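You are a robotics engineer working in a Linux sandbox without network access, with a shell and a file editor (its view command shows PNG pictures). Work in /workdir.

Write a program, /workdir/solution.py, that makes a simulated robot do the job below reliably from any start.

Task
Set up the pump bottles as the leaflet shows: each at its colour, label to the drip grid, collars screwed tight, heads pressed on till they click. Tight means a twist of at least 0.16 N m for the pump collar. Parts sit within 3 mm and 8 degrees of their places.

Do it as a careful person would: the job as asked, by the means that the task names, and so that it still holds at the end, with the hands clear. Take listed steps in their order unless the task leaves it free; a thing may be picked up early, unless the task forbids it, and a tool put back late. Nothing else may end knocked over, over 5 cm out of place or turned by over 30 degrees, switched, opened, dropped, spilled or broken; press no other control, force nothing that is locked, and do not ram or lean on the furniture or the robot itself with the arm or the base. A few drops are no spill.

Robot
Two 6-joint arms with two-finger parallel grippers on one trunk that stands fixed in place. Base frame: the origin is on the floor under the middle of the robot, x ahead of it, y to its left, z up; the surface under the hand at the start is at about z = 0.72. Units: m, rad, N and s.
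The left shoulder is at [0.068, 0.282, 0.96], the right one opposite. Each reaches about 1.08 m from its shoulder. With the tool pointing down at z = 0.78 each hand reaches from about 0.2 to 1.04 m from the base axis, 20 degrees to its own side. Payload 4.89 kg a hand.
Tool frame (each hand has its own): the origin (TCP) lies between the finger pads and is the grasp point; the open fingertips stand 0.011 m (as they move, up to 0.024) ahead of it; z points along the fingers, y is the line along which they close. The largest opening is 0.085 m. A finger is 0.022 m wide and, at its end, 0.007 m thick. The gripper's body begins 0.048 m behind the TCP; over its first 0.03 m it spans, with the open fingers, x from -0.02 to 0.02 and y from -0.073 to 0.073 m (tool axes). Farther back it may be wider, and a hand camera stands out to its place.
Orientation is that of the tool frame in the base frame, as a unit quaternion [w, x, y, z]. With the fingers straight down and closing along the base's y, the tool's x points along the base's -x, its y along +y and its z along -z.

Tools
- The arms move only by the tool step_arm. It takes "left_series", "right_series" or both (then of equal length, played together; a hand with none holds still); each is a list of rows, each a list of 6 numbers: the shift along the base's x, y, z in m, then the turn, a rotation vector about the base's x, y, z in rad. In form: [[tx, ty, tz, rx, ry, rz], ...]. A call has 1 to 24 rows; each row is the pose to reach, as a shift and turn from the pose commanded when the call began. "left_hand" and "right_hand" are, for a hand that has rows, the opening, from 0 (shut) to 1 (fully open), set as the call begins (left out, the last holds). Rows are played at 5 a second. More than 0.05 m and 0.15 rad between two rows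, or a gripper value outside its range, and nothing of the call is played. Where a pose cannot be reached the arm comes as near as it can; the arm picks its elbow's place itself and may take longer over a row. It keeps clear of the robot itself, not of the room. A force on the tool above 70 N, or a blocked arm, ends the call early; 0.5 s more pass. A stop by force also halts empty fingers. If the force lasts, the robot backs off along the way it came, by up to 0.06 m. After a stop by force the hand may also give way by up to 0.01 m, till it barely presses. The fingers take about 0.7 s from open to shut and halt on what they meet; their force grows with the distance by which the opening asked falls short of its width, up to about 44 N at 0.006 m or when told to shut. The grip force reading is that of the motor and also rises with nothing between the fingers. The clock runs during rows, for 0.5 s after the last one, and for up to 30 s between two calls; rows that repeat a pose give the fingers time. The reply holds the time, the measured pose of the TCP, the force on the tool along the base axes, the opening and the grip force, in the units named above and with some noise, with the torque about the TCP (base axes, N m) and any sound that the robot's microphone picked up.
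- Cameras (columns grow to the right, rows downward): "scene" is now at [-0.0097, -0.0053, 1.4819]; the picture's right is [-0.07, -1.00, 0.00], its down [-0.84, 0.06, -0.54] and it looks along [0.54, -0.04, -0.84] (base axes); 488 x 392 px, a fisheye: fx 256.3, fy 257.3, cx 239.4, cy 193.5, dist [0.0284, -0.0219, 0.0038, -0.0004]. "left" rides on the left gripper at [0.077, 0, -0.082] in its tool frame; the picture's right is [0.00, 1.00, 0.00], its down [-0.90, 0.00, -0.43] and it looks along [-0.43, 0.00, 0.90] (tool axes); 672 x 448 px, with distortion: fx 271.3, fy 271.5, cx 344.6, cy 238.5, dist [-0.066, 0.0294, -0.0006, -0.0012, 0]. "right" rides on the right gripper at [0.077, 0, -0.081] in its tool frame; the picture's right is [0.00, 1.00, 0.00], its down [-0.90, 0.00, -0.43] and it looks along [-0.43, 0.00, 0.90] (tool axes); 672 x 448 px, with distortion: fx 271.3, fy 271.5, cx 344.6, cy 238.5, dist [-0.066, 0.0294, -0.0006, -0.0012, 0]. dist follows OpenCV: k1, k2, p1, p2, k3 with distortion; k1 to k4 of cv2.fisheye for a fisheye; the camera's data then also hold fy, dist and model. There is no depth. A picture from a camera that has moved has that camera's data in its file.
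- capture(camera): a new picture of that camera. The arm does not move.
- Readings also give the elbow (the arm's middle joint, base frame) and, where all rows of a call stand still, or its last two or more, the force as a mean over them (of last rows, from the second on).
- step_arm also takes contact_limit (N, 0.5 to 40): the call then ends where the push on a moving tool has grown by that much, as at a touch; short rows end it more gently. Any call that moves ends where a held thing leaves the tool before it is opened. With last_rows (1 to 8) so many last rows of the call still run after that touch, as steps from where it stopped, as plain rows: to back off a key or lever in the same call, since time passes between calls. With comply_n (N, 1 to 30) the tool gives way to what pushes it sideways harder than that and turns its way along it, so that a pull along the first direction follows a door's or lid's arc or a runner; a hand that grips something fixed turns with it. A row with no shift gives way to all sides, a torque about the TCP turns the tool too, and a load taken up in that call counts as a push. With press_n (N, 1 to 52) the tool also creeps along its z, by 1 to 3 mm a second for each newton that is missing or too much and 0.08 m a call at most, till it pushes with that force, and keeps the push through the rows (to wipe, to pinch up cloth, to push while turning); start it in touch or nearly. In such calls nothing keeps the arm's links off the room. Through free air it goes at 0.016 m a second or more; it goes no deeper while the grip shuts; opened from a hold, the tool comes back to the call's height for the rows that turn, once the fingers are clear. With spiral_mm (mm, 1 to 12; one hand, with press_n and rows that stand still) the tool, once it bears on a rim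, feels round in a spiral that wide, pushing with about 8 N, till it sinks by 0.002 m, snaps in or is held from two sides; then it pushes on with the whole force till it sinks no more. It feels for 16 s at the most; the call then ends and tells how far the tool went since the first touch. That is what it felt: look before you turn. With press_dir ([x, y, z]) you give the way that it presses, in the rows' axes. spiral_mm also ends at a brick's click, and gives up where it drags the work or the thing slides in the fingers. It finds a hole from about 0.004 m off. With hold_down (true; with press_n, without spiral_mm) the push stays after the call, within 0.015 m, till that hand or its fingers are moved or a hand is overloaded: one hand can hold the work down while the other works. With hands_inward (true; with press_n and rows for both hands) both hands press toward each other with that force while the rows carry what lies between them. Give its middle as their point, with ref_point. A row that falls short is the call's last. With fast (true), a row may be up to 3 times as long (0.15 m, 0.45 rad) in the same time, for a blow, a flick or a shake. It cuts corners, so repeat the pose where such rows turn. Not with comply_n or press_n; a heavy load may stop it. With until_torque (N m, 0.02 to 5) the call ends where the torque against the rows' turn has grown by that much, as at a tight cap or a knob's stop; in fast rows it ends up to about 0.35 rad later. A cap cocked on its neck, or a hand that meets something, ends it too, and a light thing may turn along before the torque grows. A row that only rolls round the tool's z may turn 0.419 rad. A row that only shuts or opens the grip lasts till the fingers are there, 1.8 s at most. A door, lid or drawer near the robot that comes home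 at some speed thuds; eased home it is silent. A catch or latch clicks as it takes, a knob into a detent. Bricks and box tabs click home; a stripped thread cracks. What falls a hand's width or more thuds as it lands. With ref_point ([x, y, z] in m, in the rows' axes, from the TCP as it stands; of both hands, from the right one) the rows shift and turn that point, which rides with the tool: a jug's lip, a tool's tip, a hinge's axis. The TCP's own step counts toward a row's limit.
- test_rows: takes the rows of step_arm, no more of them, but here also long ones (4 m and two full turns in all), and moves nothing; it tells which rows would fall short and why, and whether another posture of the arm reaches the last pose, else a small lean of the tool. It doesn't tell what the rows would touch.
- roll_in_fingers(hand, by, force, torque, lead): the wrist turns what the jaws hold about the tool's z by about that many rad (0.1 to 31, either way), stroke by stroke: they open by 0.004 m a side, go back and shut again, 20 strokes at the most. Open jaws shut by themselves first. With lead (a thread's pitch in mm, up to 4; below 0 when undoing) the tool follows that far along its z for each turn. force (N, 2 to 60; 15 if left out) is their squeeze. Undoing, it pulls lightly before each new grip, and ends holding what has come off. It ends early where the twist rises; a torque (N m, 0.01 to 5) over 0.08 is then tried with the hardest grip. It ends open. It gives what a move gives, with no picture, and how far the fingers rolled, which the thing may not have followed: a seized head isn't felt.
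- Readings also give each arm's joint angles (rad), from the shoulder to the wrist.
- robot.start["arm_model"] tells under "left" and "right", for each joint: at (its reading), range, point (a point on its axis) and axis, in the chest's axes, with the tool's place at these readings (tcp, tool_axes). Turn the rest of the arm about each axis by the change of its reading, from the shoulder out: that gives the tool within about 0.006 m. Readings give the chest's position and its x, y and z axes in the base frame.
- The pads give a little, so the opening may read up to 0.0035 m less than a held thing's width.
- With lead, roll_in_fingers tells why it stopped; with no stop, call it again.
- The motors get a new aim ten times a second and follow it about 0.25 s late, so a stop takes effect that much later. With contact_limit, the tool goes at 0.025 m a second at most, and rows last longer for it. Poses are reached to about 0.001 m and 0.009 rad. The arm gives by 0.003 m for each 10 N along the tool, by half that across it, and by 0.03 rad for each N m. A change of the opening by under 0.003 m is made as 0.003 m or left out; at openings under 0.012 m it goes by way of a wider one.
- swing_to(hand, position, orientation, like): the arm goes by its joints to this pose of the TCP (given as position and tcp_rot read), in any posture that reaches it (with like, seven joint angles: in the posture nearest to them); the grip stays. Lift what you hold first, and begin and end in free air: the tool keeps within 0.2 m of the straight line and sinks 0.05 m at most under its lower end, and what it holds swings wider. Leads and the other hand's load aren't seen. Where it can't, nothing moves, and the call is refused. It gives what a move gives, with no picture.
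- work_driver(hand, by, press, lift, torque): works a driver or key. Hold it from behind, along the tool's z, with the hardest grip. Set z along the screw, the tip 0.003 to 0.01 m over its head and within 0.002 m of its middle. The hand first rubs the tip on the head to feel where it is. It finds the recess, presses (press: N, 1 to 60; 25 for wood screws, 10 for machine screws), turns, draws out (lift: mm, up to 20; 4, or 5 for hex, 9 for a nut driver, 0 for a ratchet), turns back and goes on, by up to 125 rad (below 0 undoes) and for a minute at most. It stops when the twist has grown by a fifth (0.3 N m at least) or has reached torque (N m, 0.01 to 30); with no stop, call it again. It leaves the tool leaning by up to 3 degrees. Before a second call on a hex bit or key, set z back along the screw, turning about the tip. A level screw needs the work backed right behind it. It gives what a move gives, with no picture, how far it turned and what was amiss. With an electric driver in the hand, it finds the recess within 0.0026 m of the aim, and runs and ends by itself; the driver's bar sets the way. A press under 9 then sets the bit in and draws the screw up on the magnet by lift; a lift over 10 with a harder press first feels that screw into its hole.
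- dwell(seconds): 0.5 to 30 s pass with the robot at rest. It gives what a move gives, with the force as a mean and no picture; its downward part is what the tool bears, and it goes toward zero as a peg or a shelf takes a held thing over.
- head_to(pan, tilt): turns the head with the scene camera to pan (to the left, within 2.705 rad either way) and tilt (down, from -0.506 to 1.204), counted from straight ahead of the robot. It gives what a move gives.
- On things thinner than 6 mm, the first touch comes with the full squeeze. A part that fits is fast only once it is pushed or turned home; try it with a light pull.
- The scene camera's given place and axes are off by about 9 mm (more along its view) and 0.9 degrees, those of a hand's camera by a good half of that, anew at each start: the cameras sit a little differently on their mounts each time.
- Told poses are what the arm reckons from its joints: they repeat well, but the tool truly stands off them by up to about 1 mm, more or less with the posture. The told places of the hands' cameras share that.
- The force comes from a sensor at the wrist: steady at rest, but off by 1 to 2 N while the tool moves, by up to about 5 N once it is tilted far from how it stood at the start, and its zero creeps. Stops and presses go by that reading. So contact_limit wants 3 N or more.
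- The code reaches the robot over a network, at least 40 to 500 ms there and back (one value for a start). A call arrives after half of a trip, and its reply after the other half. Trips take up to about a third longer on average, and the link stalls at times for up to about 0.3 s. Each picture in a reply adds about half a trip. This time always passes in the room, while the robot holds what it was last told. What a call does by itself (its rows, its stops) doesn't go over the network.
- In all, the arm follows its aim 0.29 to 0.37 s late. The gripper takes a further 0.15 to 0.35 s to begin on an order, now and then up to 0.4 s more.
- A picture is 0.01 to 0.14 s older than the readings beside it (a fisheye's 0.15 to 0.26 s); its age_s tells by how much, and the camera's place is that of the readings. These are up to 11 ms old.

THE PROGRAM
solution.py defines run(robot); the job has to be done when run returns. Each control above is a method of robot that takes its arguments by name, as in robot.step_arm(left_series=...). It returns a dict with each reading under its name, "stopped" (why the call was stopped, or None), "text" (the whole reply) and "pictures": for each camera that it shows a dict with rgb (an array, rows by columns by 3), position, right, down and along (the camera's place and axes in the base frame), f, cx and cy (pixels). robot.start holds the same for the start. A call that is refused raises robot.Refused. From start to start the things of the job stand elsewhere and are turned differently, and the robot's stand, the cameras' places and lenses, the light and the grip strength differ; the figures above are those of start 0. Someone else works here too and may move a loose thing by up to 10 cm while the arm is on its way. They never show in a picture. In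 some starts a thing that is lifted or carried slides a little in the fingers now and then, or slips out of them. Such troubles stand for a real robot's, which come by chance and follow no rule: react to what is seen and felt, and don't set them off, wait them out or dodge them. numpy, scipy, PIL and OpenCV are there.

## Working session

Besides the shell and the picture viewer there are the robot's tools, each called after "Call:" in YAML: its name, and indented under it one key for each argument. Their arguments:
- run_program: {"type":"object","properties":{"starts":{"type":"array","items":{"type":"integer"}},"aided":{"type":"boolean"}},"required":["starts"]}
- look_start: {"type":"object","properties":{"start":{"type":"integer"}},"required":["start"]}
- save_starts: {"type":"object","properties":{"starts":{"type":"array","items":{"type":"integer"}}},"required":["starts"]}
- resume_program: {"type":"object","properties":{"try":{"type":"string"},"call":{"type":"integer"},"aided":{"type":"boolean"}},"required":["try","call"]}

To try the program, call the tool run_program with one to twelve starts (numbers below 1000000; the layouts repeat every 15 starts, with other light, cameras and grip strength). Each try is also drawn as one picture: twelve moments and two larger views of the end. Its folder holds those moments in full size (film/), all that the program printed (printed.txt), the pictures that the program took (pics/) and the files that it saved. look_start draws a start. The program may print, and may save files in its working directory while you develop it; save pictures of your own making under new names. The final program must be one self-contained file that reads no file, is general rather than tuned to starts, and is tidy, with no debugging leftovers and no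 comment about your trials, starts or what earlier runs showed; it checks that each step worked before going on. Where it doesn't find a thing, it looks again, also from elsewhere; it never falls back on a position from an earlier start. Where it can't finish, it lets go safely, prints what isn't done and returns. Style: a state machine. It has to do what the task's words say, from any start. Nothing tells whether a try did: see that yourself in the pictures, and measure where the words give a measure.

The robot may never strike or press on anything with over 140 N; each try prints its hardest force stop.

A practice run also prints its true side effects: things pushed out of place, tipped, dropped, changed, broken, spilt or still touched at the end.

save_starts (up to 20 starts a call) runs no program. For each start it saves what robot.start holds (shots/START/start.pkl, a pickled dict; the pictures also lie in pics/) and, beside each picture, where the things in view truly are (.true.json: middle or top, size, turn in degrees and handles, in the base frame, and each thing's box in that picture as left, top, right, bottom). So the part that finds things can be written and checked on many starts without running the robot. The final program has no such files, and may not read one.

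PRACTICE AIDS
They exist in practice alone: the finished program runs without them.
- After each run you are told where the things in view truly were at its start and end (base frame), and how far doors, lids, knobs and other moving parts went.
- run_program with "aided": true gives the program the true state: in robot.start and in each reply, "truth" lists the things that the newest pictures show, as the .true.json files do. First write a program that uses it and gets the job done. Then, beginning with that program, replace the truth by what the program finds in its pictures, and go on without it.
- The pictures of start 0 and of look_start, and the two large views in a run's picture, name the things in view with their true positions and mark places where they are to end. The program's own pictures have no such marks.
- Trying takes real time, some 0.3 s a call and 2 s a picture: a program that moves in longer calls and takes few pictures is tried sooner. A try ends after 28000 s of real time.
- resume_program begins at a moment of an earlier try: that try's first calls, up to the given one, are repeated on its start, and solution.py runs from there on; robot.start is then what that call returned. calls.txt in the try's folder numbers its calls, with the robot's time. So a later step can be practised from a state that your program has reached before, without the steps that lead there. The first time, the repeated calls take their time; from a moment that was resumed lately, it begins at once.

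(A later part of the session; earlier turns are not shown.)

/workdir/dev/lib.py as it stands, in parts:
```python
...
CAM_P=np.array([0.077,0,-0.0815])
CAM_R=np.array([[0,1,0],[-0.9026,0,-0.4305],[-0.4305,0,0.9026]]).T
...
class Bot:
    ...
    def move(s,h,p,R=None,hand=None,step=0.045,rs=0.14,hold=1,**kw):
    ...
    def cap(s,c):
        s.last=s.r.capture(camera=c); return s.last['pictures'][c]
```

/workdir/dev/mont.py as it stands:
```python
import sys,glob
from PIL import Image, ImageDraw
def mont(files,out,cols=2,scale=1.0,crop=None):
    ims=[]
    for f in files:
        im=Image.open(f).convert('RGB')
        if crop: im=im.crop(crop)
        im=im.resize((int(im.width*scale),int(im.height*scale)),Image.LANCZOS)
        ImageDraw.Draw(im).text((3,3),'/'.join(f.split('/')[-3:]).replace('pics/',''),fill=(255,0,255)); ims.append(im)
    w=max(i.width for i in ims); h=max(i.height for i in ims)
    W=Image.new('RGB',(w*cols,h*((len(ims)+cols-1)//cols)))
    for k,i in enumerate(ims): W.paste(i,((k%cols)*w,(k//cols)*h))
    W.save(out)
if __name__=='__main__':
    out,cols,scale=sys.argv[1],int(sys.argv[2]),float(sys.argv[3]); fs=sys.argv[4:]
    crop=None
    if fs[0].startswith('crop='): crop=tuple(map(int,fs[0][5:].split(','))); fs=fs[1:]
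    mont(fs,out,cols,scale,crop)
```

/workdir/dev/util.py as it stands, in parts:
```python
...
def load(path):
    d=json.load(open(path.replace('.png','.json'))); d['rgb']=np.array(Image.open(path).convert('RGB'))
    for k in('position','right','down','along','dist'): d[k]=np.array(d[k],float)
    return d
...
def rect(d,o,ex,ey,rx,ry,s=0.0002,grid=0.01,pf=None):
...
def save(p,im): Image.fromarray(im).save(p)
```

View /workdir/dev/o.png

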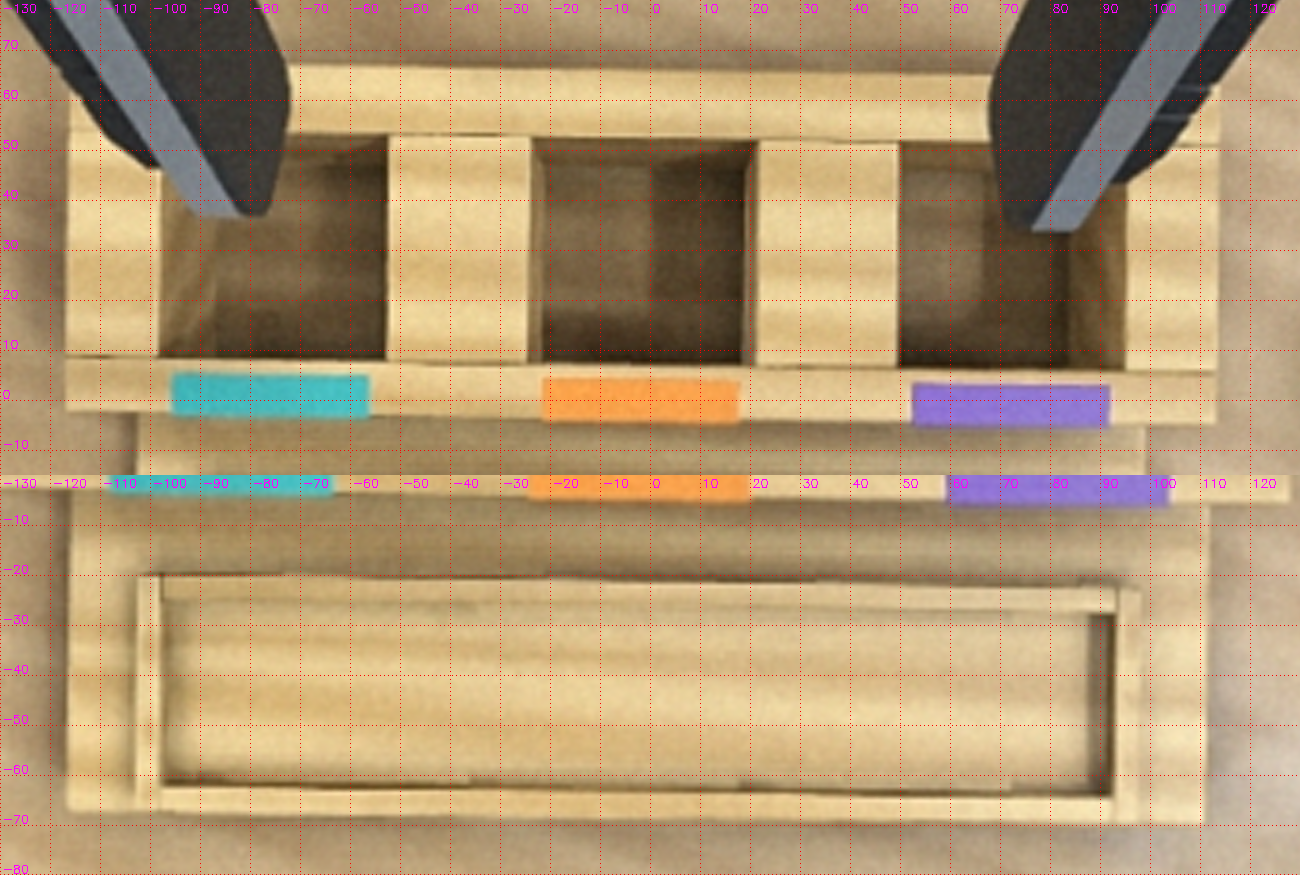

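```bash
cd /workdir; cat > src/a_geom.py <<'E'
import itertools

import cv2
import numpy as np
from scipy.spatial.transform import Rotation

MM = 0.001
DEG = np.pi / 180
EX, EY, EZ = np.eye(3)


# ----------------------------------------------------------------------------------------------
# Geometry
# ----------------------------------------------------------------------------------------------

def unit(v):
    return v / np.maximum(np.linalg.norm(v, axis=-1, keepdims=True), 1e-12)


def turn(vector):
    return cv2.Rodrigues(np.asarray(vector, float))[0]


def turn_of(matrix):
    return Rotation.from_matrix(matrix).as_rotvec()


def wrap(angle, period=2 * np.pi):
    return (angle + period / 2) % period - period / 2


class Pose:
    """A rigid frame: origin p and axes R (columns)."""

    def __init__(self, p=(0, 0, 0), R=np.eye(3)):
        self.p, self.R = np.array(p, float), np.array(R, float)

    @staticmethod
    def upright(x, y, z, yaw=0.0):
        return Pose((x, y, z), turn(EZ * yaw))

    def __matmul__(self, other):
        return Pose(self.at(other.p), self.R @ other.R)

    def inverse(self):
        return Pose(-self.p @ self.R, self.R.T)

    def at(self, local):
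        return np.asarray(local, float) @ self.R.T + self.p

    def local(self, points):
        return (np.asarray(points, float) - self.p) @ self.R

    def shifted(self, shift):
        return Pose(self.p + shift, self.R)

    def raised(self, height):
        return self.shifted(EZ * height)

    def turned(self, vector, pivot):
        R = turn(vector)
        return Pose(pivot + R @ (self.p - pivot), R @ self.R)

    def twisted(self, twist):
        """Moved by a twist: the shift of the base's origin, then a rotation vector."""
        spin, at = twist[3:], self.p
        return Pose(at + twist[:3] + np.cross(spin, at), turn(spin) @ self.R)

    @property
    def yaw(self):
        return np.arctan2(self.R[1, 0] - self.R[0, 1], self.R[0, 0] + self.R[1, 1])

    @property
    def lean(self):
        return np.arccos(np.clip(self.R[2, 2], -1, 1))

    def distance(self, other):
        return np.linalg.norm(self.p - other.p)

    def angle(self, other):
        return np.linalg.norm(turn_of(self.R @ other.R.T))


def slide(direction, spread):
    """A freedom of a fit: a shift along a direction, with its expected spread."""
    return np.r_[direction, 0, 0, 0] * spread


def swing(axis, pivot, spread):
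    """A freedom of a fit: a turn about an axis through a pivot, with its expected spread."""
    return np.r_[np.cross(pivot, axis), axis] * spread


# ----------------------------------------------------------------------------------------------
# Shapes: edges to look for, and solids that hide them (given in mm)
# ----------------------------------------------------------------------------------------------

class Shape:
    def __init__(self, spacing=2.0):
        self.spacing = spacing * MM
        self.points, self.tangents, self.radii = np.zeros((0, 3)), np.zeros((0, 3)), np.zeros(0)
        self.solids, self.hollows = [], []
        self.low, self.high = np.full(3, np.inf), np.full(3, -np.inf)

    def _add(self, points, tangents, radius=0.0):
        self.points = np.vstack([self.points, points])
        self.tangents = np.vstack([self.tangents, np.broadcast_to(tangents, points.shape)])
        self.radii = np.r_[self.radii, np.full(len(points), radius)]

    def line(self, a, b, radius=0.0):
        """A sharp edge or, with a radius, the two outlines of a rod."""
        a, b = np.array(a) * MM, np.array(b) * MM
        n = max(1, int(np.linalg.norm(b - a) / self.spacing + 0.37))
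        points = a + np.outer((np.arange(n) + 1) / (n + 1), b - a)
        for side in ((1, -1) if radius else (0,)):
            self._add(points, unit(b - a), side * radius * MM)

    def rectangle(self, middle, a, b, trim=1.0):
        middle, a, b = (np.array(v, float) for v in (middle, a, b))
        for along, across in ((a, b), (b, a)):
            along = along - unit(along) * trim
            for side in (-1, 1):
                self.line(middle + side * across - along, middle + side * across + along)

    def circle(self, z, radius):
        n = max(16, 4 * int(1.57 * radius * MM / self.spacing + 0.63))
        angle = (np.arange(n) + 0.5) * 2 * np.pi / n
        c, s = np.cos(angle), np.sin(angle)
        self._add(np.c_[radius * c, radius * s, np.full(n, z)] * MM, np.c_[-s, c, 0 * c])

    def _solid(self, depth, low, high, hollow):
        (self.hollows if hollow else self.solids).append(depth)
        self.low, self.high = np.minimum(self.low, low), np.maximum(self.high, high)

    def block(self, low, high, rounding=0.0, hollow=False):
        low, high, r = np.array(low) * MM, np.array(high) * MM, rounding * MM

        def depth(p):
            q = np.abs(p - (low + high) / 2) - (high - low) / 2 + r
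            return r - np.linalg.norm(np.maximum(q, 0), axis=-1) - np.minimum(q.max(-1), 0)
        self._solid(depth, low, high, hollow)

    def drum(self, z0, z1, radius, hollow=False):
        z0, z1, r = z0 * MM, z1 * MM, radius * MM

        def depth(p):
            return np.minimum(r - np.hypot(p[..., 0], p[..., 1]), np.minimum(p[..., 2] - z0, z1 - p[..., 2]))
        self._solid(depth, (-r, -r, z0), (r, r, z1), hollow)

    def edges(self, eye):
        """Edge points and their directions as seen from a point of the shape's own frame."""
        sight = eye - self.points
        sight = sight - self.tangents * np.sum(sight * self.tangents, 1, keepdims=True)
        sine = np.clip(np.abs(self.radii) / np.linalg.norm(sight, axis=1), 0, 1)[:, None]
        aside = np.cross(self.tangents, unit(sight)) * np.sqrt(1 - sine ** 2)
        return self.points + self.radii[:, None] * aside + np.abs(self.radii)[:, None] * unit(sight) * sine, self.tangents

    def hides(self, points, eye, margin):
        """Which points have this shape, grown by a margin, between them and the eye."""
        ray = eye - points
        ray = np.where(np.abs(ray) < 1e-9, 1e-9, ray)
        pad = max(margin, 0)
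        a, b = (self.low - pad - points) / ray, (self.high + pad - points) / ray
        near, far = np.maximum(np.minimum(a, b).max(1), 0), np.minimum(np.maximum(a, b).min(1), 1)
        crossing = np.flatnonzero(near < far)
        steps = near[crossing, None] + (far - near)[crossing, None] * np.linspace(0, 1, 28) ** 1.6
        p = points[crossing, None] + steps[..., None] * ray[crossing, None]
        depth = np.max([solid(p) for solid in self.solids], axis=0)
        for hollow in self.hollows:
            depth = np.minimum(depth, -hollow(p))
        hidden = np.zeros(len(points), bool)
        hidden[crossing] = depth.max(1) > -margin
        return hidden
E
cat > src/c_view.py <<'E'


# ----------------------------------------------------------------------------------------------
# Pictures, and fitting shapes to their edges
# ----------------------------------------------------------------------------------------------

class View:
    """A picture of a hand camera. The mount is the camera's true pose in its told pose."""

    def __init__(self, picture, mount, screens=()):
        self.rgb = np.asarray(picture["rgb"], np.float32)
        self.smooth = cv2.GaussianBlur(self.rgb, (0, 0), 0.6)
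        axes = np.column_stack([picture["right"], picture["down"], picture["along"]])
        self.told = Pose(picture["position"], Rotation.from_matrix(axes).as_matrix())
        self.camera = self.told @ mount
        self.focal = np.array([picture["f"], picture["fy"]])
        self.centre = np.array([picture["cx"], picture["cy"]])
        self.dist = np.array(picture["dist"], float)
        self.size = np.array(self.rgb.shape[1::-1])
        self.screens = list(screens)

    def project(self, points, camera=None):
        local = (camera or self.camera).local(points)
        xy = np.clip(local[..., :2] / np.maximum(local[..., 2:], 1e-4), -3, 3)
        x, y = xy[..., 0], xy[..., 1]
        k1, k2, p1, p2, k3 = self.dist
        r2 = x * x + y * y
        gain = 1 + r2 * (k1 + r2 * (k2 + r2 * k3))
        bent = np.stack([x * gain + 2 * p1 * x * y + p2 * (r2 + 2 * x * x),
                         y * gain + 2 * p2 * x * y + p1 * (r2 + 2 * y * y)], -1)
        return bent * self.focal + self.centre

    def rays(self, pixels):
        matrix = np.array([[self.focal[0], 0, self.centre[0]], [0, self.focal[1], self.centre[1]], [0, 0, 1]])
        xy = cv2.undistortPoints(np.asarray(pixels, float).reshape(-1, 1, 2), matrix, self.dist)[:, 0]
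        return np.c_[xy, np.ones(len(xy))] @ self.camera.R.T

    def on_plane(self, pixels, z):
        rays = self.rays(pixels)
        return self.camera.p + rays * ((z - self.camera.p[2]) / np.minimum(rays[:, 2:], -1e-3))

    def inside(self, pixels, border=3):
        return np.all((pixels >= border) & (pixels <= self.size - 1 - border), axis=-1)

    def sample(self, pixels, image=None):
        image = self.smooth if image is None else image
        flat = np.asarray(pixels, np.float32).reshape(-1, 2)
        padded = np.resize(flat, (len(flat) // 1024 + 1, 1024, 2))
        values = cv2.remap(image, padded, None, cv2.INTER_LINEAR, borderMode=cv2.BORDER_REPLICATE)
        return values.reshape(-1, *image.shape[2:])[:len(flat)].reshape(*pixels.shape[:-1], *image.shape[2:])

    def sees(self, points, screens=()):
        """Which points lie in the picture with none of the known things before them."""
        seen = self.inside(self.project(points))
        for shape, pose in (*self.screens, *screens):
            seen &= ~shape.hides(pose.local(points), pose.local(self.camera.p), 1.2 * MM)
        return seen

    def outline(self, shape, pose, screens=()):
        """The shape's visible edge points (own frame), their pixels and the edges' normals there."""
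        eye = pose.local(self.camera.p)
        points, tangents = shape.edges(eye)
        keep = ~shape.hides(points, eye, -0.15 * MM) & self.sees(pose.at(points), screens)
        points, tangents = points[keep], tangents[keep]
        pixels = self.project(pose.at(points))
        along = unit(self.project(pose.at(points + tangents * 1e-4)) - pixels)
        return points, pixels, along[:, ::-1] * (1, -1)

    def find_edges(self, pixels, normals, reach):
        """Offset of the best edge within reach of each pixel along its normal, and its strength."""
        offsets = np.arange(-reach - 1.5, reach + 1.6, 0.5)
        along = normals[:, ::-1] * (1, -1)
        line = pixels[:, None] + offsets[:, None] * normals[:, None]
        profile = sum(self.sample(line + side * along[:, None]) for side in (-1.2, 0, 1.2)) / 3
        slope = np.linalg.norm(profile[:, 2:] - profile[:, :-2], axis=-1)
        before, here, after = slope[:, :-2], slope[:, 1:-1], slope[:, 2:]
        offsets = offsets[2:-2]
        worth = np.where((here >= before) & (here > after), np.sqrt(here), 0) * np.exp(-0.7 * (offsets / reach) ** 2)
        best = np.arange(len(pixels)), worth.argmax(1)
        curve = np.minimum(before[best] - 2 * here[best] + after[best], -1e-6)
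        found = offsets[best[1]] + 0.25 * (before[best] - after[best]) / curve
        strength = np.where(worth[best] > 0, here[best], 0)
        return np.where(strength > 0, found, 0), strength


class Fit:
    """Outcome of a fit: the pose, how many edge points were expected and the share that was found."""

    def __init__(self, pose, mount, count, support, scatter):
        self.pose, self.mount, self.count, self.support, self.scatter = pose, mount, count, support, scatter


def fit_shape(shape, pose, views, freedoms, reaches=(5, 3, 2, 1.5), screens=(), mount_spread=None):
    """Move a shape within its freedoms until its edges lie on those of the pictures.

    With mount_spread the camera's mount is fitted along with it and the views are updated.
    """
    freedoms = np.array(freedoms)
    n = len(freedoms)
    amounts = np.zeros(n + (0 if mount_spread is None else 6))
    first_mount = views[0].told.inverse() @ views[0].camera

    def poses(x):
        if mount_spread is None:
            return pose.twisted(x[:n] @ freedoms), first_mount
        change = x[n:] * mount_spread
        return pose.twisted(x[:n] @ freedoms), first_mount @ Pose(change[:3], turn(change[3:]))

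    def misses(x, matches):
        placed, mount = poses(x)
        return np.concatenate([np.sum((view.project(placed.at(points), view.told @ mount) - found) * normals, 1)
                               for view, points, normals, found in matches])

    for reach in reaches:
        matches, strengths = [], []
        for view in views:
            points, pixels, normals = view.outline(shape, poses(amounts)[0], screens)
            if len(points):
                offsets, strength = view.find_edges(pixels, normals, reach)
                matches.append((view, points, normals, pixels + offsets[:, None] * normals))
                strengths.append(strength)
        if not matches:
            return Fit(pose, first_mount, 0, 0.0, np.inf)
        strength = np.concatenate(strengths)
        trust = np.clip((strength - 3) / 20, 0, 1)
        miss = misses(amounts, matches)
        slopes = np.column_stack([(misses(amounts + 1e-3 * e, matches) - miss) / 1e-3 for e in np.eye(len(amounts))])
        step = np.zeros(len(amounts))
        for scale in reach * np.array([0.8, 0.6, 0.4, 0.3, 0.25, 0.25]):
            weights = trust / (1 + ((miss + slopes @ step) / scale) ** 2) ** 2
            step = -np.linalg.solve(slopes.T * weights @ slopes + np.eye(len(step)), slopes.T * weights @ miss + amounts)
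        amounts = amounts + step
        if mount_spread is not None:
            for view in views:
                view.camera = view.told @ poses(amounts)[1]
    miss = np.abs(misses(amounts, matches))
    good = (miss < 0.8) & (strength > 7)
    return Fit(*poses(amounts), len(miss), good.mean(), np.sqrt(np.mean(miss[good] ** 2)) if good.any() else np.inf)
E
cat > dev/dims.py <<'E'
import sys
exec(open('/workdir/src/a_geom.py').read()); exec(open('/workdir/src/c_view.py').read())
from util import load,save,rect
def draw(view,items,scale=3,crop=None,reach=None):
    im=cv2.resize(view.rgb.astype('u1'),None,fx=scale,fy=scale,interpolation=cv2.INTER_CUBIC); allp=[]
    for it in items:
        shape,pose=it[:2]
        pts,px,nr=view.outline(shape,pose,it[2] if len(it)>2 else ())
        if not len(px): continue
        allp.append(px)
        off,st=view.find_edges(px,nr,1.5)
        for p,o,s in zip(px,off,st):
            q=(p+0.5)*scale-0.5
            cv2.circle(im,(int(q[0]*8),int(q[1]*8)),7,(0,255,0) if abs(o)<0.8 and s>7 else (255,0,0),-1,cv2.LINE_AA,3)
    if crop=='auto' and allp:
        a=np.vstack(allp); lo=np.maximum(a.min(0)-12,0).astype(int); hi=(a.max(0)+12).astype(int); crop=(*lo,*hi)
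    if crop is not None and crop!='auto': im=im[crop[1]*scale:crop[3]*scale,crop[0]*scale:crop[2]*scale]
    return im
def tile(ims,cols):
    h=max(i.shape[0] for i in ims); w=max(i.shape[1] for i in ims); rows=(len(ims)+cols-1)//cols
    W=np.zeros((rows*h,cols*w,3),'u1')
    for k,i in enumerate(ims): W[(k//cols)*h:(k//cols)*h+i.shape[0],(k%cols)*w:(k%cols)*w+i.shape[1]]=i
    return W
def fit_dims(objs,dims,free,views,mount,mount_sig=(5e-3,1e-2),iters=(6,4,3,2,2,1.5,1.5),sig=1.0):
    """objs: list of [builder,pose,view idx list,pose sigma6]"""
    dims=dict(dims)
    for reach in iters:
        for v in views: v.camera=v.told@mount
        shapes={o[0]:o[0](dims) for o in objs}
        pert=[{o[0]:o[0]({**dims,k:dims[k]+1e-4}) for o in objs} for k in free]
        N=6+len(free)+6*len(objs); Js=[];rs=[];ws=[]
        for oi,(b,pose,vi,ps) in enumerate(objs):
            for i in vi:
                v=views[i]; sh=shapes[b]; eye=pose.local(v.camera.p)
                P,T=sh.edges(eye); keep=~sh.hides(P,eye,-0.15*MM)&v.sees(pose.at(P),[(shapes[o[0]],o[1]) for j,o in enumerate(objs) if j!=oi])
                if keep.sum()<3: continue
                _,px,nr=v.outline(sh,pose,[(shapes[o[0]],o[1]) for j,o in enumerate(objs) if j!=oi]); off,st=v.find_edges(px,nr,reach)
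                P=P[keep]; J=np.zeros((len(P),N)); f=lambda q:np.sum((q-px)*nr,1)
                for k in range(6):
                    e=np.zeros(6); e[k]=1e-6
                    J[:,k]=f(v.project(pose.at(P),v.camera@Pose(e[:3],turn(e[3:]))))/1e-6*mount_sig[k//3]
                    J[:,6+len(free)+6*oi+k]=f(v.project(Pose(pose.p+e[:3],turn(e[3:])@pose.R).at(P)))/1e-6*ps[k]
                for k in range(len(free)): J[:,6+k]=f(v.project(pose.at(pert[k][b].edges(eye)[0][keep])))/1e-4*sig
                Js.append(J); rs.append(-off); ws.append(np.clip((st-3)/20,0,1))
        J=np.vstack(Js); r=np.concatenate(rs); w0=np.concatenate(ws); x=np.zeros(N)
        for sc in reach*np.array([.8,.6,.4,.3,.25,.25]):
            w=w0/(1+((r+J@x)/sc)**2)**2; x=-np.linalg.solve(J.T*w@J+np.eye(N),J.T*w@r)
        mount=mount@Pose(x[:3]*mount_sig[0],turn(x[3:6]*mount_sig[1]))
        for k,n in enumerate(free): dims[n]+=x[6+k]*sig
        for oi,o in enumerate(objs):
            e=x[6+len(free)+6*oi:][:6]*o[3]; o[1]=Pose(o[1].p+e[:3],turn(e[3:])@o[1].R)
    for v in views: v.camera=v.told@mount
    e=np.abs(r+J@x); print('n',len(e),'inl',(e<0.8).mean().round(2),'rms',np.sqrt(np.mean(e[e<0.8]**2)).round(3),'mount',(mount.p*1e3).round(2),(turn_of(mount.R)/DEG).round(2))
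    print({k:round(float(dims[k]),2) for k in free})
    for o in objs: print(o[0].__name__,(o[1].p*1e3).round(2),round(o[1].yaw/DEG,2),round(o[1].lean/DEG,2))
    return dims,mount
def gripper(w):
    s=Shape(); h=w/2
    for sg in(-1,1):
        s.block((-11,min(sg*h,sg*(h+8)),-28),(11,max(sg*h,sg*(h+8)),13))
        s.block((-14,min(sg*(h+4),sg*(h+18)),-28),(14,max(sg*(h+4),sg*(h+18)),3))
        s.block((-20,min(sg*(h-10),sg*75),-80),(20,max(sg*(h-10),sg*75),-22))
    s.block((-38,-45,-120),(38,45,-65))
    return s
CAM=Pose([0.077,0,-0.0815],Rotation.from_matrix(np.array([[0,1,0],[-0.9026,0,-0.4305],[-0.4305,0,0.9026]]).T).as_matrix())
def mkview(path,mount=Pose(),w=85):
    v=View(load(path),mount); v.screens=[(gripper(w),v.told@CAM.inverse())]; return v
E
cat > dev/t2.py <<'E'
from dims import *
D=dict(pitch=75,pw=23.3,py=32,bf=-1,bb=69,hw=117,top=40,tw=20,tb=7,td=14,plate=8,pf=-69,fx=96,fy=19,fc=-43,ft=13,fw=5)
def stand(d):
    s=Shape(4); top=d['top']
    s.block((-d['hw'],d['bf'],0),(d['hw'],d['bb'],top)); s.block((-d['hw'],d['pf'],0),(d['hw'],d['bb'],d['plate']))
    s.block((-d['fx']-d['fw'],d['fc']-d['fy']-d['fw'],0),(d['fx']+d['fw'],d['fc']+d['fy']+d['fw'],d['ft']))
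    s.block((-d['fx'],d['fc']-d['fy'],d['plate']),(d['fx'],d['fc']+d['fy'],30),hollow=True)
    for k in(-1,0,1):
        x=k*d['pitch']; w=d['pw']
        s.block((x-w,d['py']-w,8),(x+w,d['py']+w,60),hollow=True)
        s.rectangle((x,d['py'],top),(w,0,0),(0,w,0))
        t=d['tw']; f=d['bf']-0.2; z=top+0.2
        s.line((x-t,d['tb'],z),(x+t,d['tb'],z)); s.line((x-t,f,z),(x+t,f,z)); s.line((x-t,f,top-d['td']),(x+t,f,top-d['td']))
        for g in(-1,1): s.line((x+g*t,f,z),(x+g*t,d['tb'],z)); s.line((x+g*t,f,z),(x+g*t,f,top-d['td']))
    s.line((-d['hw'],d['bb'],top),(d['hw'],d['bb'],top)); s.line((-d['hw'],d['pf'],d['plate']),(d['hw'],d['pf'],d['plate']))
    for g in(-1,1):
        s.line((g*d['hw'],d['bf'],top),(g*d['hw'],d['bb'],top)); s.line((g*d['hw'],d['pf'],d['plate']),(g*d['hw'],d['bf'],d['plate']))
    s.rectangle((0,d['fc'],d['ft']),(d['fx'],0,0),(0,d['fy'],0))
    s.rectangle((0,d['fc'],d['ft']),(d['fx']+d['fw'],0,0),(0,d['fy']+d['fw'],0))
    return s
if __name__=='__main__':
    V=[mkview(f'../runs/005_start13/pics/{n}_left.png') for n in('004','006','008','011','013')]
    objs=[[stand,Pose.upright(0.71,0.115,0.72,-115*DEG),range(5),np.array([5e-3,5e-3,1e-5,0,0,.02])]]
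    D,m=fit_dims(objs,D,[],V,Pose(),iters=(8,6,5,4))
    D,m=fit_dims(objs,D,[k for k in D if k not in('top','bb')],V,m,iters=(4,3,3,2,2,1.5,1.5))
    save('o.png',tile([draw(v,[(stand(D),objs[0][1])],2,'auto') for v in V[1:]],2))
E
cd dev; python3 t2.py
```

```text
n 3015 inl 0.62 rms 0.385 mount [-2.33  1.35 -2.74] [-0.22 -0.22 -0.89]
{}
stand [709.38 113.85 719.99] -114.84 0.0
n 3058 inl 0.87 rms 0.309 mount [-1.76  0.67 -2.72] [-0.48 -0.13 -0.91]
{'pitch': 74.91, 'pw': 23.17, 'py': 32.15, 'bf': -2.22, 'hw': 116.8, 'tw': 20.05, 'tb': 6.25, 'td': 15.71, 'plate': 10.45, 'pf': -68.16, 'fx': 97.19, 'fy': 19.25, 'fc': -43.42, 'ft': 12.4, 'fw': 4.57}
stand [710.29 114.47 719.99] -114.86 0.0
```

View /workdir/dev/o.png

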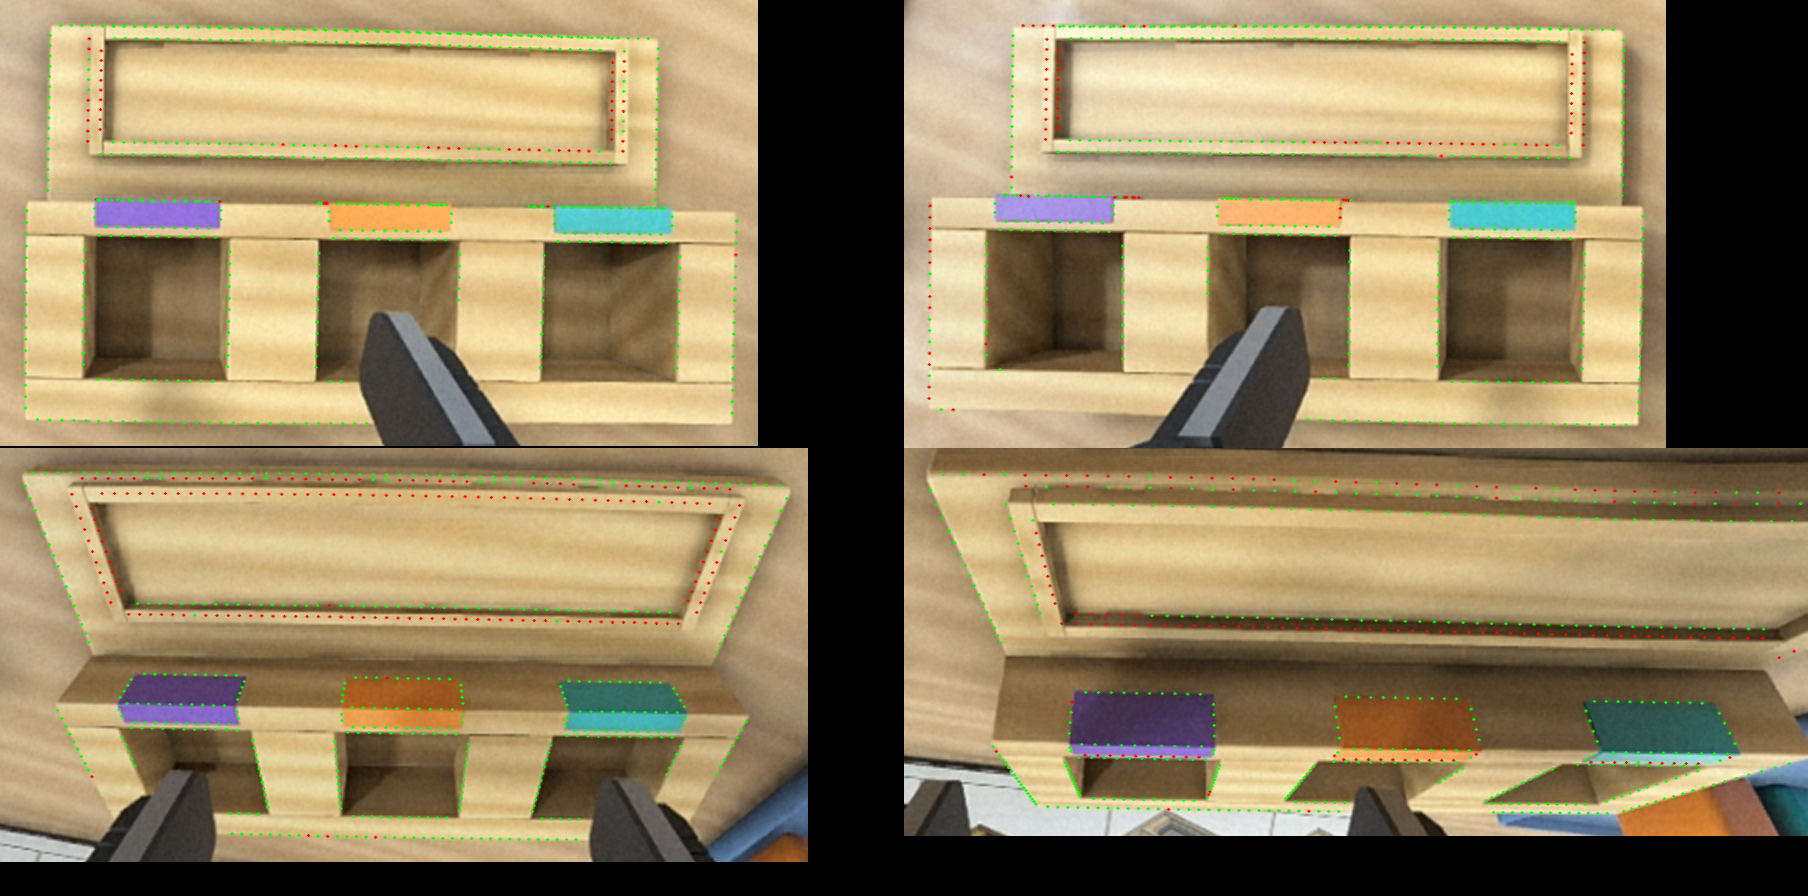

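```bash
cd /workdir/dev; sed -i 's/^D=dict.*/D=dict(pitch=75,pw=23.2,py=32,bf=-2,bb=69,hw=117,top=40,tw=20,tb=6.3,td=15.7,plate=10,pf=-69,fx=95.7,fy=18.7,fc=-42,ft=15,fw=5)/' t2.py; sed -i 's/Pose(),iters=(8,6,5,4))/Pose(),iters=(8,6,5,4,3,2))/; s/iters=(4,3,3,2,2,1.5,1.5))/iters=(2,2,2,1.5,1.5))/' t2.py; python3 t2.py
cat > t3.py <<'E'
from dims import *
# rectified side views
m=Pose([-1.8e-3,0.7e-3,-2.7e-3],turn(np.array([-.48,-.13,-.91])*DEG))
y=-135*DEG; ex=np.array([np.cos(y),np.sin(y),0]); ey=np.array([-np.sin(y),np.cos(y),0])
v=mkview('../runs/005_start13/pics/017_left.png',m); d=load('../runs/005_start13/pics/017_left.png')
B=np.array([0.975,0.305,0.724])
a=rect(d,B-ey*0.0225,ex,EZ,(-0.035,0.035),(-0.005,0.125),s=0.00016,pf=v.project)
b=rect(d,B,ex,EZ,(-0.035,0.035),(-0.005,0.125),s=0.00016,pf=v.project)
d=load('../runs/005_start13/pics/034_right.png')
c=rect(d,[0.522,-0.147,0.724],ex,EZ,(-0.03,0.03),(-0.005,0.125),s=0.00016)
d=load('../runs/005_start13/pics/032_right.png')
e=rect(d,[0.522,-0.147,0.724],ex,EZ,(-0.03,0.03),(-0.005,0.125),s=0.00016)
save('o2.png',np.hstack([a,b,c,e]))
E
python3 t3.py
```

```text
n 3068 inl 0.78 rms 0.388 mount [ 5.95 -0.94 -2.48] [-0.94 -0.09 -0.89]
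{}
stand [713.44 121.71 720.02] -114.9 0.0
n 3051 inl 0.93 rms 0.291 mount [ 6.07  0.93 -2.81] [-0.4  -0.12 -0.91]
{'pitch': 74.92, 'pw': 23.17, 'py': 32.16, 'bf': -2.2, 'hw': 116.81, 'tw': 20.06, 'tb': 6.26, 'td': 15.72, 'plate': 10.52, 'pf': -68.21, 'fx': 95.67, 'fy': 18.78, 'fc': -42.69, 'ft': 16.17, 'fw': 4.71}
stand [713.59 121.58 720.02] -114.86 0.0
```

View /workdir/dev/o2.png

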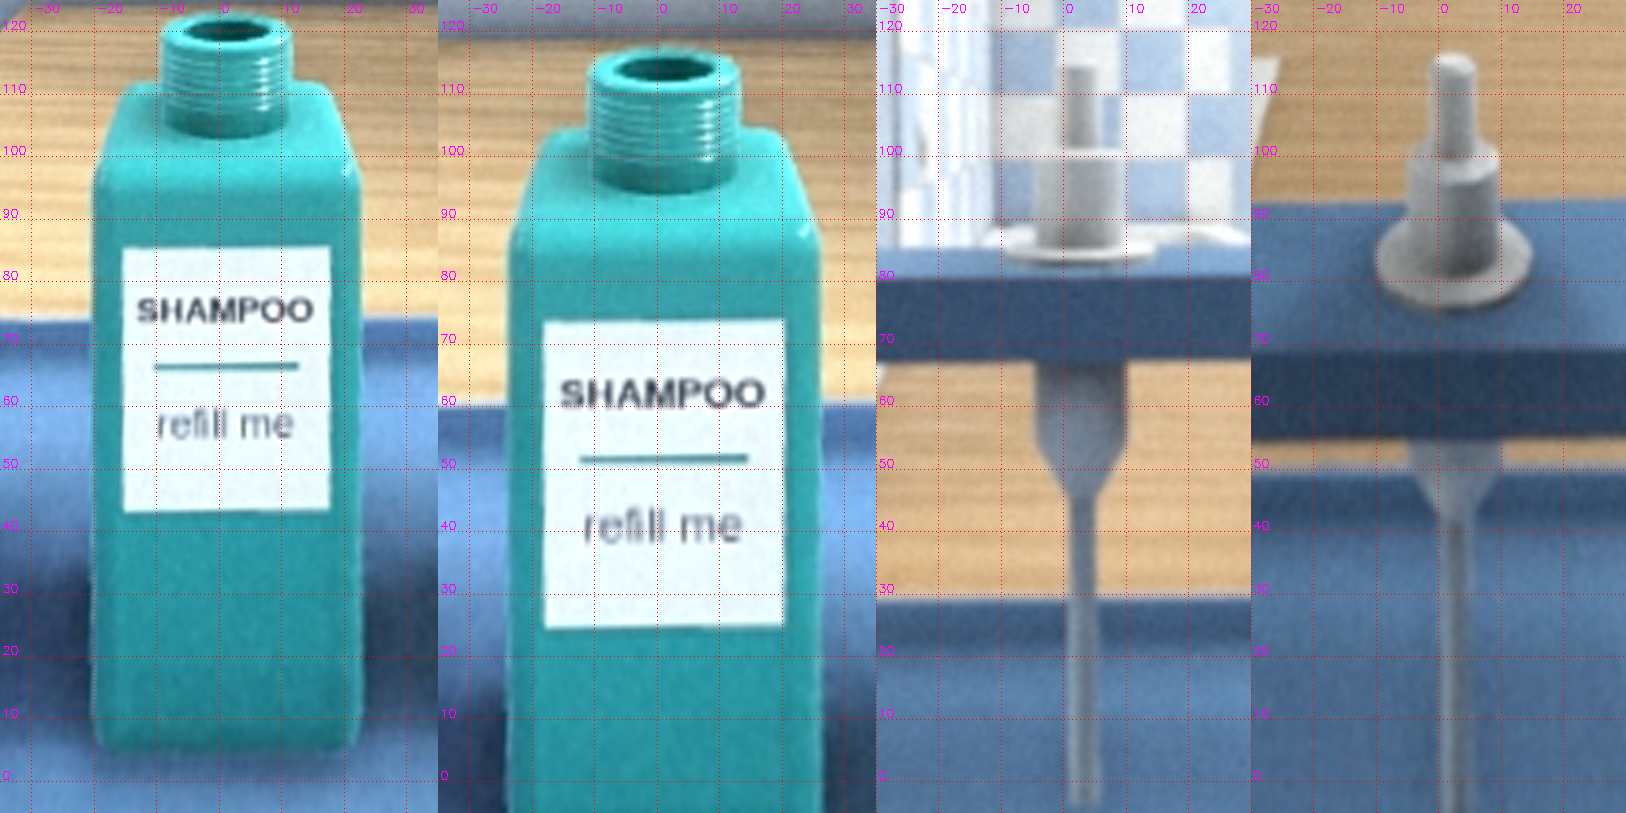

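```bash
cd /workdir; cat dev/lib.py > solution.py; cat >> solution.py <<'E'
def tool(az,tilt):
    return (Rot.from_rotvec([0,0,np.radians(az)])*Rot.from_rotvec([0,-np.radians(tilt),0])).as_matrix()@np.diag([-1.,1,-1])
def run(robot):
    b=Bot(robot)
    b.move('right',[0.4,-0.55,1.1])
    def look(t,az,tilt,d,up=8):
        R=tool(az,tilt); a=R@CAM_R@np.array([0,-np.sin(np.radians(up)),np.cos(np.radians(up))])
        p=np.array(t)-a*d-R@CAM_P
        b.move('left',p,R,hold=2); b.cap('left'); print(az,tilt,np.round(p,3),b.pose('left')[0])
    S=[0.71,0.115,0.745]
    for az,tilt,d in[(-25,0,.22),(35,0,.22),(65,-15,.22),(15,25,.22),(-25,25,.21),(-70,20,.22),(-90,0,.22),(-130,-10,.22),(-25,-20,.22)]: look(S,az,tilt,d)
    b.move('left',b.cmd['left'][0]+[0,0,0.08])
    B=[0.975,0.305,0.79]
    for az,tilt,d in[(-45,20,.2),(0,10,.22),(0,35,.19),(-45,45,.2),(-70,30,.2),(20,30,.2),(0,50,.2)]: look(B,az,tilt,d)
    G=[0.889,0.389,0.731]
    for az,tilt,d in[(0,10,.22),(45,10,.2),(-45,0,.2),(-45,25,.2)]: look(G,az,tilt,d)
    b.move('left',[0.7,0.3,1.0],tool(-45,0))
    b.move('left',[0.5,-0.1,1.0],tool(-45,0))
    I=[0.522,-0.147,0.82]
    for az,tilt,d in[(-45,0,.16),(0,0,.16),(0,30,.16),(-45,40,.16),(-90,25,.16),(-135,0,.16)]: look(I,az,tilt,d)
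    b.move('left',[0.43,-0.055,0.92],tool(-45,0))
    H=[0.43,-0.055,0.733]
    for az,tilt,d in[(-45,0,.17),(0,0,.17),(45,0,.19),(0,35,.17),(-45,40,.16),(-90,30,.17),(-135,0,.19)]: look(H,az,tilt,d)
    b.move('left',[0.43,-0.055,0.95],tool(-45,0))
    b.move('left',[0.6,0.5,0.95],tool(0,0))
    for w in(1,0.75,0.53,0.37,0.25,0.16,0):
        r=b.move('left',b.cmd['left'][0],hand=w,hold=3); b.cap('left'); print(w,r['left_opening'],r['left_gripper_force'])
E
```

```text
(no output)
```

Call:
run_program:
  starts: [13]
  aided: true

```text
start 13: the program crashed; ended at 6 s after 3 calls; force stops 0; side effects: none; picture: runs/006_start13/film.png
truly, at the start (base frame, m): bamboo bottle stand middle [0.71, 0.115, 0.74], turned -115.0 degrees; teal bottle middle [0.975, 0.305, 0.781], turned -135.0 degrees; pump insert middle [0.568, -0.101, 0.786], turned -135.0 degrees; orange bottle middle [0.924, 0.253, 0.781], turned -135.0 degrees; pump insert middle [0.522, -0.147, 0.786], turned -135.0 degrees; purple bottle middle [1.026, 0.357, 0.781], turned -135.0 degrees; pump insert middle [0.476, -0.193, 0.786], turned -135.0 degrees; drip grid middle [0.889, 0.389, 0.731], turned -135.0 degrees; pump collar middle [0.506, -0.035, 0.732], turned -135.0 degrees; pump head middle [0.45, 0.021, 0.733], turned -135.0 degrees; pump collar middle [0.458, -0.083, 0.732], turned -135.0 degrees; pump head middle [0.402, -0.027, 0.733], turned -135.0 degrees; pump collar middle [0.41, -0.131, 0.732], turned -135.0 degrees; pump head middle [0.354, -0.075, 0.733], turned -135.0 degrees; pump bottle leaflet middle [0.884, -0.096, 0.853], turned -130.0 degrees; pump parts tray middle [0.462, -0.087, 0.766], turned -135.0 degrees
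truly, at the end (base frame, m): bamboo bottle stand middle [0.71, 0.115, 0.74], turned -115.0 degrees; teal bottle middle [0.975, 0.305, 0.781], turned -135.0 degrees; pump insert middle [0.568, -0.101, 0.786], turned -135.0 degrees; orange bottle middle [0.924, 0.253, 0.781], turned -135.0 degrees; pump insert middle [0.522, -0.147, 0.786], turned -135.0 degrees; purple bottle middle [1.026, 0.357, 0.781], turned -135.0 degrees; pump insert middle [0.476, -0.193, 0.786], turned -135.0 degrees; drip grid middle [0.889, 0.389, 0.731], turned -135.0 degrees; pump collar middle [0.506, -0.035, 0.732], turned -135.0 degrees; pump head middle [0.45, 0.021, 0.733], turned -135.0 degrees; pump collar middle [0.458, -0.083, 0.732], turned -135.0 degrees; pump head middle [0.402, -0.027, 0.733], turned -135.0 degrees; pump collar middle [0.41, -0.131, 0.732], turned -135.0 degrees; pump head middle [0.354, -0.075, 0.733], turned -135.0 degrees; pump bottle leaflet middle [0.884, -0.096, 0.853], turned -130.0 degrees; pump parts tray middle [0.462, -0.087, 0.766], turned -135.0 degrees
Traceback (most recent call last):
  File "solution.py", line 47, in run
    for az,tilt,d in[(-25,0,.22),(35,0,.22),(65,-15,.22),(15,25,.22),(-25,25,.21),(-70,20,.22),(-90,0,.22),(-130,-10,.22),(-25,-20,.22)]: look(S,az,tilt,d)
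                                                                                                                                          ~~~~^^^^^^^^^^^^^
  File "solution.py", line 45, in look
    b.move('left',p,R,hold=2); b.cap('left'); print(az,tilt,np.round(p,3),b.pose('left')[0])
                                                                          ~~~~~~^^^^^^^^
  File "solution.py", line 17, in pose
    def pose(s,h): return np.array(s.last[h+'_position']),q2R(s.last[h+'_tcp_rot'])
                                   ~~~~~~^^^^^^^^^^^^^^^
KeyError: 'left_position'
```

```bash
cd /workdir; for f in dev/lib.py solution.py; do sed -i "s/s.last=s.r.capture(camera=c); return s.last\['pictures'\]\[c\]/return s.r.capture(camera=c)['pictures'][c]/" $f; done; grep -n capture solution.py
```

```text
36:        return s.r.capture(camera=c)['pictures'][c]
```

Call:
run_program:
  starts: [13]
  aided: true

```text
start 13: the program ran to its end; ended at 120 s after 87 calls; force stops 0; side effects: none; picture: runs/007_start13/film.png
truly, at the start (base frame, m): bamboo bottle stand middle [0.71, 0.115, 0.74], turned -115.0 degrees; teal bottle middle [0.975, 0.305, 0.781], turned -135.0 degrees; pump insert middle [0.568, -0.101, 0.786], turned -135.0 degrees; orange bottle middle [0.924, 0.253, 0.781], turned -135.0 degrees; pump insert middle [0.522, -0.147, 0.786], turned -135.0 degrees; purple bottle middle [1.026, 0.357, 0.781], turned -135.0 degrees; pump insert middle [0.476, -0.193, 0.786], turned -135.0 degrees; drip grid middle [0.889, 0.389, 0.731], turned -135.0 degrees; pump collar middle [0.506, -0.035, 0.732], turned -135.0 degrees; pump head middle [0.45, 0.021, 0.733], turned -135.0 degrees; pump collar middle [0.458, -0.083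, 0.732], turned -135.0 degrees; pump head middle [0.402, -0.027, 0.733], turned -135.0 degrees; pump collar middle [0.41, -0.131, 0.732], turned -135.0 degrees; pump head middle [0.354, -0.075, 0.733], turned -135.0 degrees; pump bottle leaflet middle [0.884, -0.096, 0.853], turned -130.0 degrees; pump parts tray middle [0.462, -0.087, 0.766], turned -135.0 degrees
truly, at the end (base frame, m): bamboo bottle stand middle [0.71, 0.115, 0.74], turned -115.0 degrees; teal bottle middle [0.975, 0.305, 0.781], turned -135.0 degrees; pump insert middle [0.568, -0.101, 0.786], turned -135.0 degrees; orange bottle middle [0.924, 0.253, 0.781], turned -135.0 degrees; pump insert middle [0.522, -0.147, 0.786], turned -135.0 degrees; purple bottle middle [1.026, 0.357, 0.781], turned -135.0 degrees; pump insert middle [0.476, -0.193, 0.786], turned -135.0 degrees; drip grid middle [0.889, 0.389, 0.731], turned -135.0 degrees; pump collar middle [0.506, -0.035, 0.732], turned -135.0 degrees; pump head middle [0.45, 0.021, 0.733], turned -135.0 degrees; pump collar middle [0.458, -0.083, 0.732], turned -135.0 degrees; pump head middle [0.402, -0.027, 0.733], turned -135.0 degrees; pump collar middle [0.41, -0.131, 0.732], turned -135.0 degrees; pump head middle [0.354, -0.075, 0.733], turned -135.0 degrees; empty bottle tray middle [0.932, 0.347, 0.728], turned -135.0 degrees
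-25 0 [0.72  0.11  0.873] [0.7204 0.11   0.8734]
35 0 [0.719 0.121 0.873] [0.7192 0.1214 0.8728]
65 -15 [0.728 0.155 0.866] [0.7292 0.1544 0.8665]
15 25 [0.667 0.104 0.866] [0.6673 0.1034 0.8663]
-25 25 [0.676 0.131 0.859] [0.676  0.1309 0.8589]
-70 20 [0.698 0.147 0.869] [0.6984 0.1468 0.8694]
-90 0 [0.71  0.104 0.873] [0.7105 0.1045 0.8731]
-130 -10 [0.689 0.09  0.869] [0.689  0.0903 0.869 ]
-25 -20 [0.759 0.092 0.862] [0.7598 0.092  0.8615]
-45 20 [0.96  0.32  0.898] [0.9601 0.3208 0.8985]
0 10 [0.963 0.305 0.918] [0.9637 0.305  0.9181]
0 35 [0.934 0.305 0.883] [0.9347 0.305  0.8832]
-45 45 [0.929 0.351 0.879] [0.9292 0.3513 0.8794]
-70 30 [0.961 0.343 0.893] [0.9619 0.3427 0.8928]
20 30 [0.937 0.291 0.893] [0.9379 0.2914 0.8932]
0 50 [0.902 0.305 0.873] [0.9028 0.3046 0.8732]
0 10 [0.877 0.389 0.859] [0.8777 0.3888 0.8591]
45 10 [0.887 0.387 0.842] [0.8875 0.3873 0.8416]
-45 0 [0.901 0.377 0.84 ] [0.9012 0.3772 0.84  ]
-45 25 [0.867 0.411 0.837] [0.8675 0.4108 0.8369]
-45 0 [ 0.542 -0.167  0.891] [ 0.5427 -0.1671  0.8906]
0 0 [ 0.551 -0.147  0.891] [ 0.551  -0.1468  0.8912]
0 30 [ 0.511 -0.147  0.896] [ 0.512  -0.147   0.8964]
-45 40 [ 0.505 -0.13   0.893] [ 0.5059 -0.13    0.8932]
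-90 25 [ 0.522 -0.143  0.897] [ 0.5223 -0.1429  0.8969]
-135 0 [ 0.502 -0.167  0.891] [ 0.5021 -0.1676  0.8912]
-45 0 [ 0.448 -0.073  0.814] [ 0.4486 -0.0729  0.8139]
0 0 [ 0.456 -0.055  0.814] [ 0.4564 -0.0549  0.8136]
45 0 [ 0.444 -0.041  0.833] [ 0.4449 -0.0408  0.8331]
0 35 [ 0.405 -0.055  0.814] [ 0.4048 -0.0549  0.8141]
-45 40 [ 0.413 -0.038  0.806] [ 0.4138 -0.0381  0.8063]
-90 30 [ 0.43  -0.037  0.816] [ 0.4306 -0.0371  0.8164]
-135 0 [ 0.416 -0.069  0.833] [ 0.4164 -0.0685  0.8332]
1 0.0851 0.0
0.75 0.0645 0.1
0.53 0.0451 0.1
0.37 0.0312 0.0
0.25 0.0211 0.0
0.16 0.0132 0.2
0 0.0 28.0
```

```bash
cd /workdir/dev; cat > t4.py <<'E'
from dims import *
import glob,t2,pickle
F=sorted(glob.glob('../runs/007_start13/pics/*_left.png'))[1:]
V=[mkview(f) for f in F[:33]]
D=dict(t2.D); D.update({'pitch': 74.92, 'pw': 23.17, 'py': 32.16, 'bf': -2.2, 'hw': 116.81, 'tw': 20.06, 'tb': 6.26, 'td': 15.72, 'plate': 10.52, 'pf': -68.21, 'fx': 95.67, 'fy': 18.78, 'fc': -42.69, 'ft': 16.17, 'fw': 4.71})
m=Pose([-1.8e-3,0.7e-3,-2.7e-3],turn(np.array([-.48,-.13,-.91])*DEG))
objs=[[t2.stand,Pose.upright(0.7103,0.1145,0.72,-114.86*DEG),range(9),np.array([5e-3,5e-3,1e-3,0,0,.02])]]
D,m=fit_dims(objs,D,[],V,m,iters=(6,5,4,3,2,2))
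D,m=fit_dims(objs,D,[k for k in D if k not in('top','bb')],V,m,iters=(2,2,1.5,1.5))
S=t2.stand(D)
for v in V[:9]:
    fr=[slide(e,5e-3) for e in np.eye(3)]+[swing(EZ,objs[0][1].p,0.02)]
    f=fit_shape(S,objs[0][1],[v],fr,(2,1.5)); print(((f.pose.p-objs[0][1].p)*1e3).round(2),round((f.pose.yaw-objs[0][1].yaw)/DEG,2),f.count,round(f.support,2),round(f.scatter,2))
pickle.dump((m.p,m.R),open('m13.pkl','wb'))
y=-135*DEG; ex=np.array([np.cos(y),np.sin(y),0]); ey=np.array([-np.sin(y),np.cos(y),0])
ims=[]
B=np.array([0.975,0.305,0.724])
ims.append(rect(load(F[12]),B,ex,EZ,(-0.03,0.03),(-0.005,0.125),s=0.00016,pf=V[12].project))
ims.append(rect(load(F[23]),[0.522,-0.147,0.724],ex,EZ,(-0.03,0.03),(-0.005,0.125),s=0.00016,pf=V[23].project))
a=rect(load(F[26]),[0.458,-0.083,0.741],ex,ey,(-0.03,0.03),(-0.09+0.0,0.04),s=0.00016,pf=V[26].project); ims.append(a)
a=rect(load(F[31]),[0.402,-0.027,0.724],ey,EZ,(-0.04,0.02),(-0.03,0.1),s=0.00016,pf=V[31].project); ims.append(a)
a=rect(load(F[28]),[0.402,-0.027,0.724],ey,EZ,(-0.04,0.02),(-0.03,0.1),s=0.00016,pf=V[28].project); ims.append(a)
save('o.png',tile(ims,5))
E
python3 t4.py; F=($(ls ../runs/007_start13/pics/*left.png)); python3 mont.py m1.png 3 1.5 crop=120,220,560,448 ${F[34]} ${F[36]} ${F[37]} ${F[38]} ${F[39]} ${F[40]}
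```

```text
n 5951 inl 0.94 rms 0.289 mount [-1.92  1.03 -2.78] [-0.29  0.07 -1.13]
{}
stand [710.34 115.01 719.99] -114.61 0.0
n 5948 inl 0.94 rms 0.268 mount [-1.91  1.4  -3.12] [-0.21  0.07 -1.13]
{'pitch': 75.12, 'pw': 23.21, 'py': 32.15, 'bf': -2.2, 'hw': 117.01, 'tw': 19.99, 'tb': 6.14, 'td': 15.55, 'plate': 11.03, 'pf': -68.51, 'fx': 95.81, 'fy': 18.8, 'fc': -42.99, 'ft': 16.61, 'fw': 4.71}
stand [710.5  114.94 719.77] -114.61 0.0
[ 0.    0.09 -0.14] 0.01 664 0.96 0.25
[ 0.03 -0.08 -0.02] -0.0 675 0.84 0.21
[ 0.04 -0.03  0.02] 0.02 676 0.95 0.28
[-0.1   0.12 -0.02] -0.01 673 0.97 0.21
[0.21 0.   0.19] 0.01 676 0.95 0.25
[-0.03  0.02 -0.1 ] -0.03 671 0.96 0.23
[ 0.04 -0.01  0.05] -0.03 674 0.84 0.24
[-0.03 -0.02 -0.11] 0.01 626 0.95 0.23
[-0.06 -0.11  0.03] 0.04 613 0.96 0.27
```

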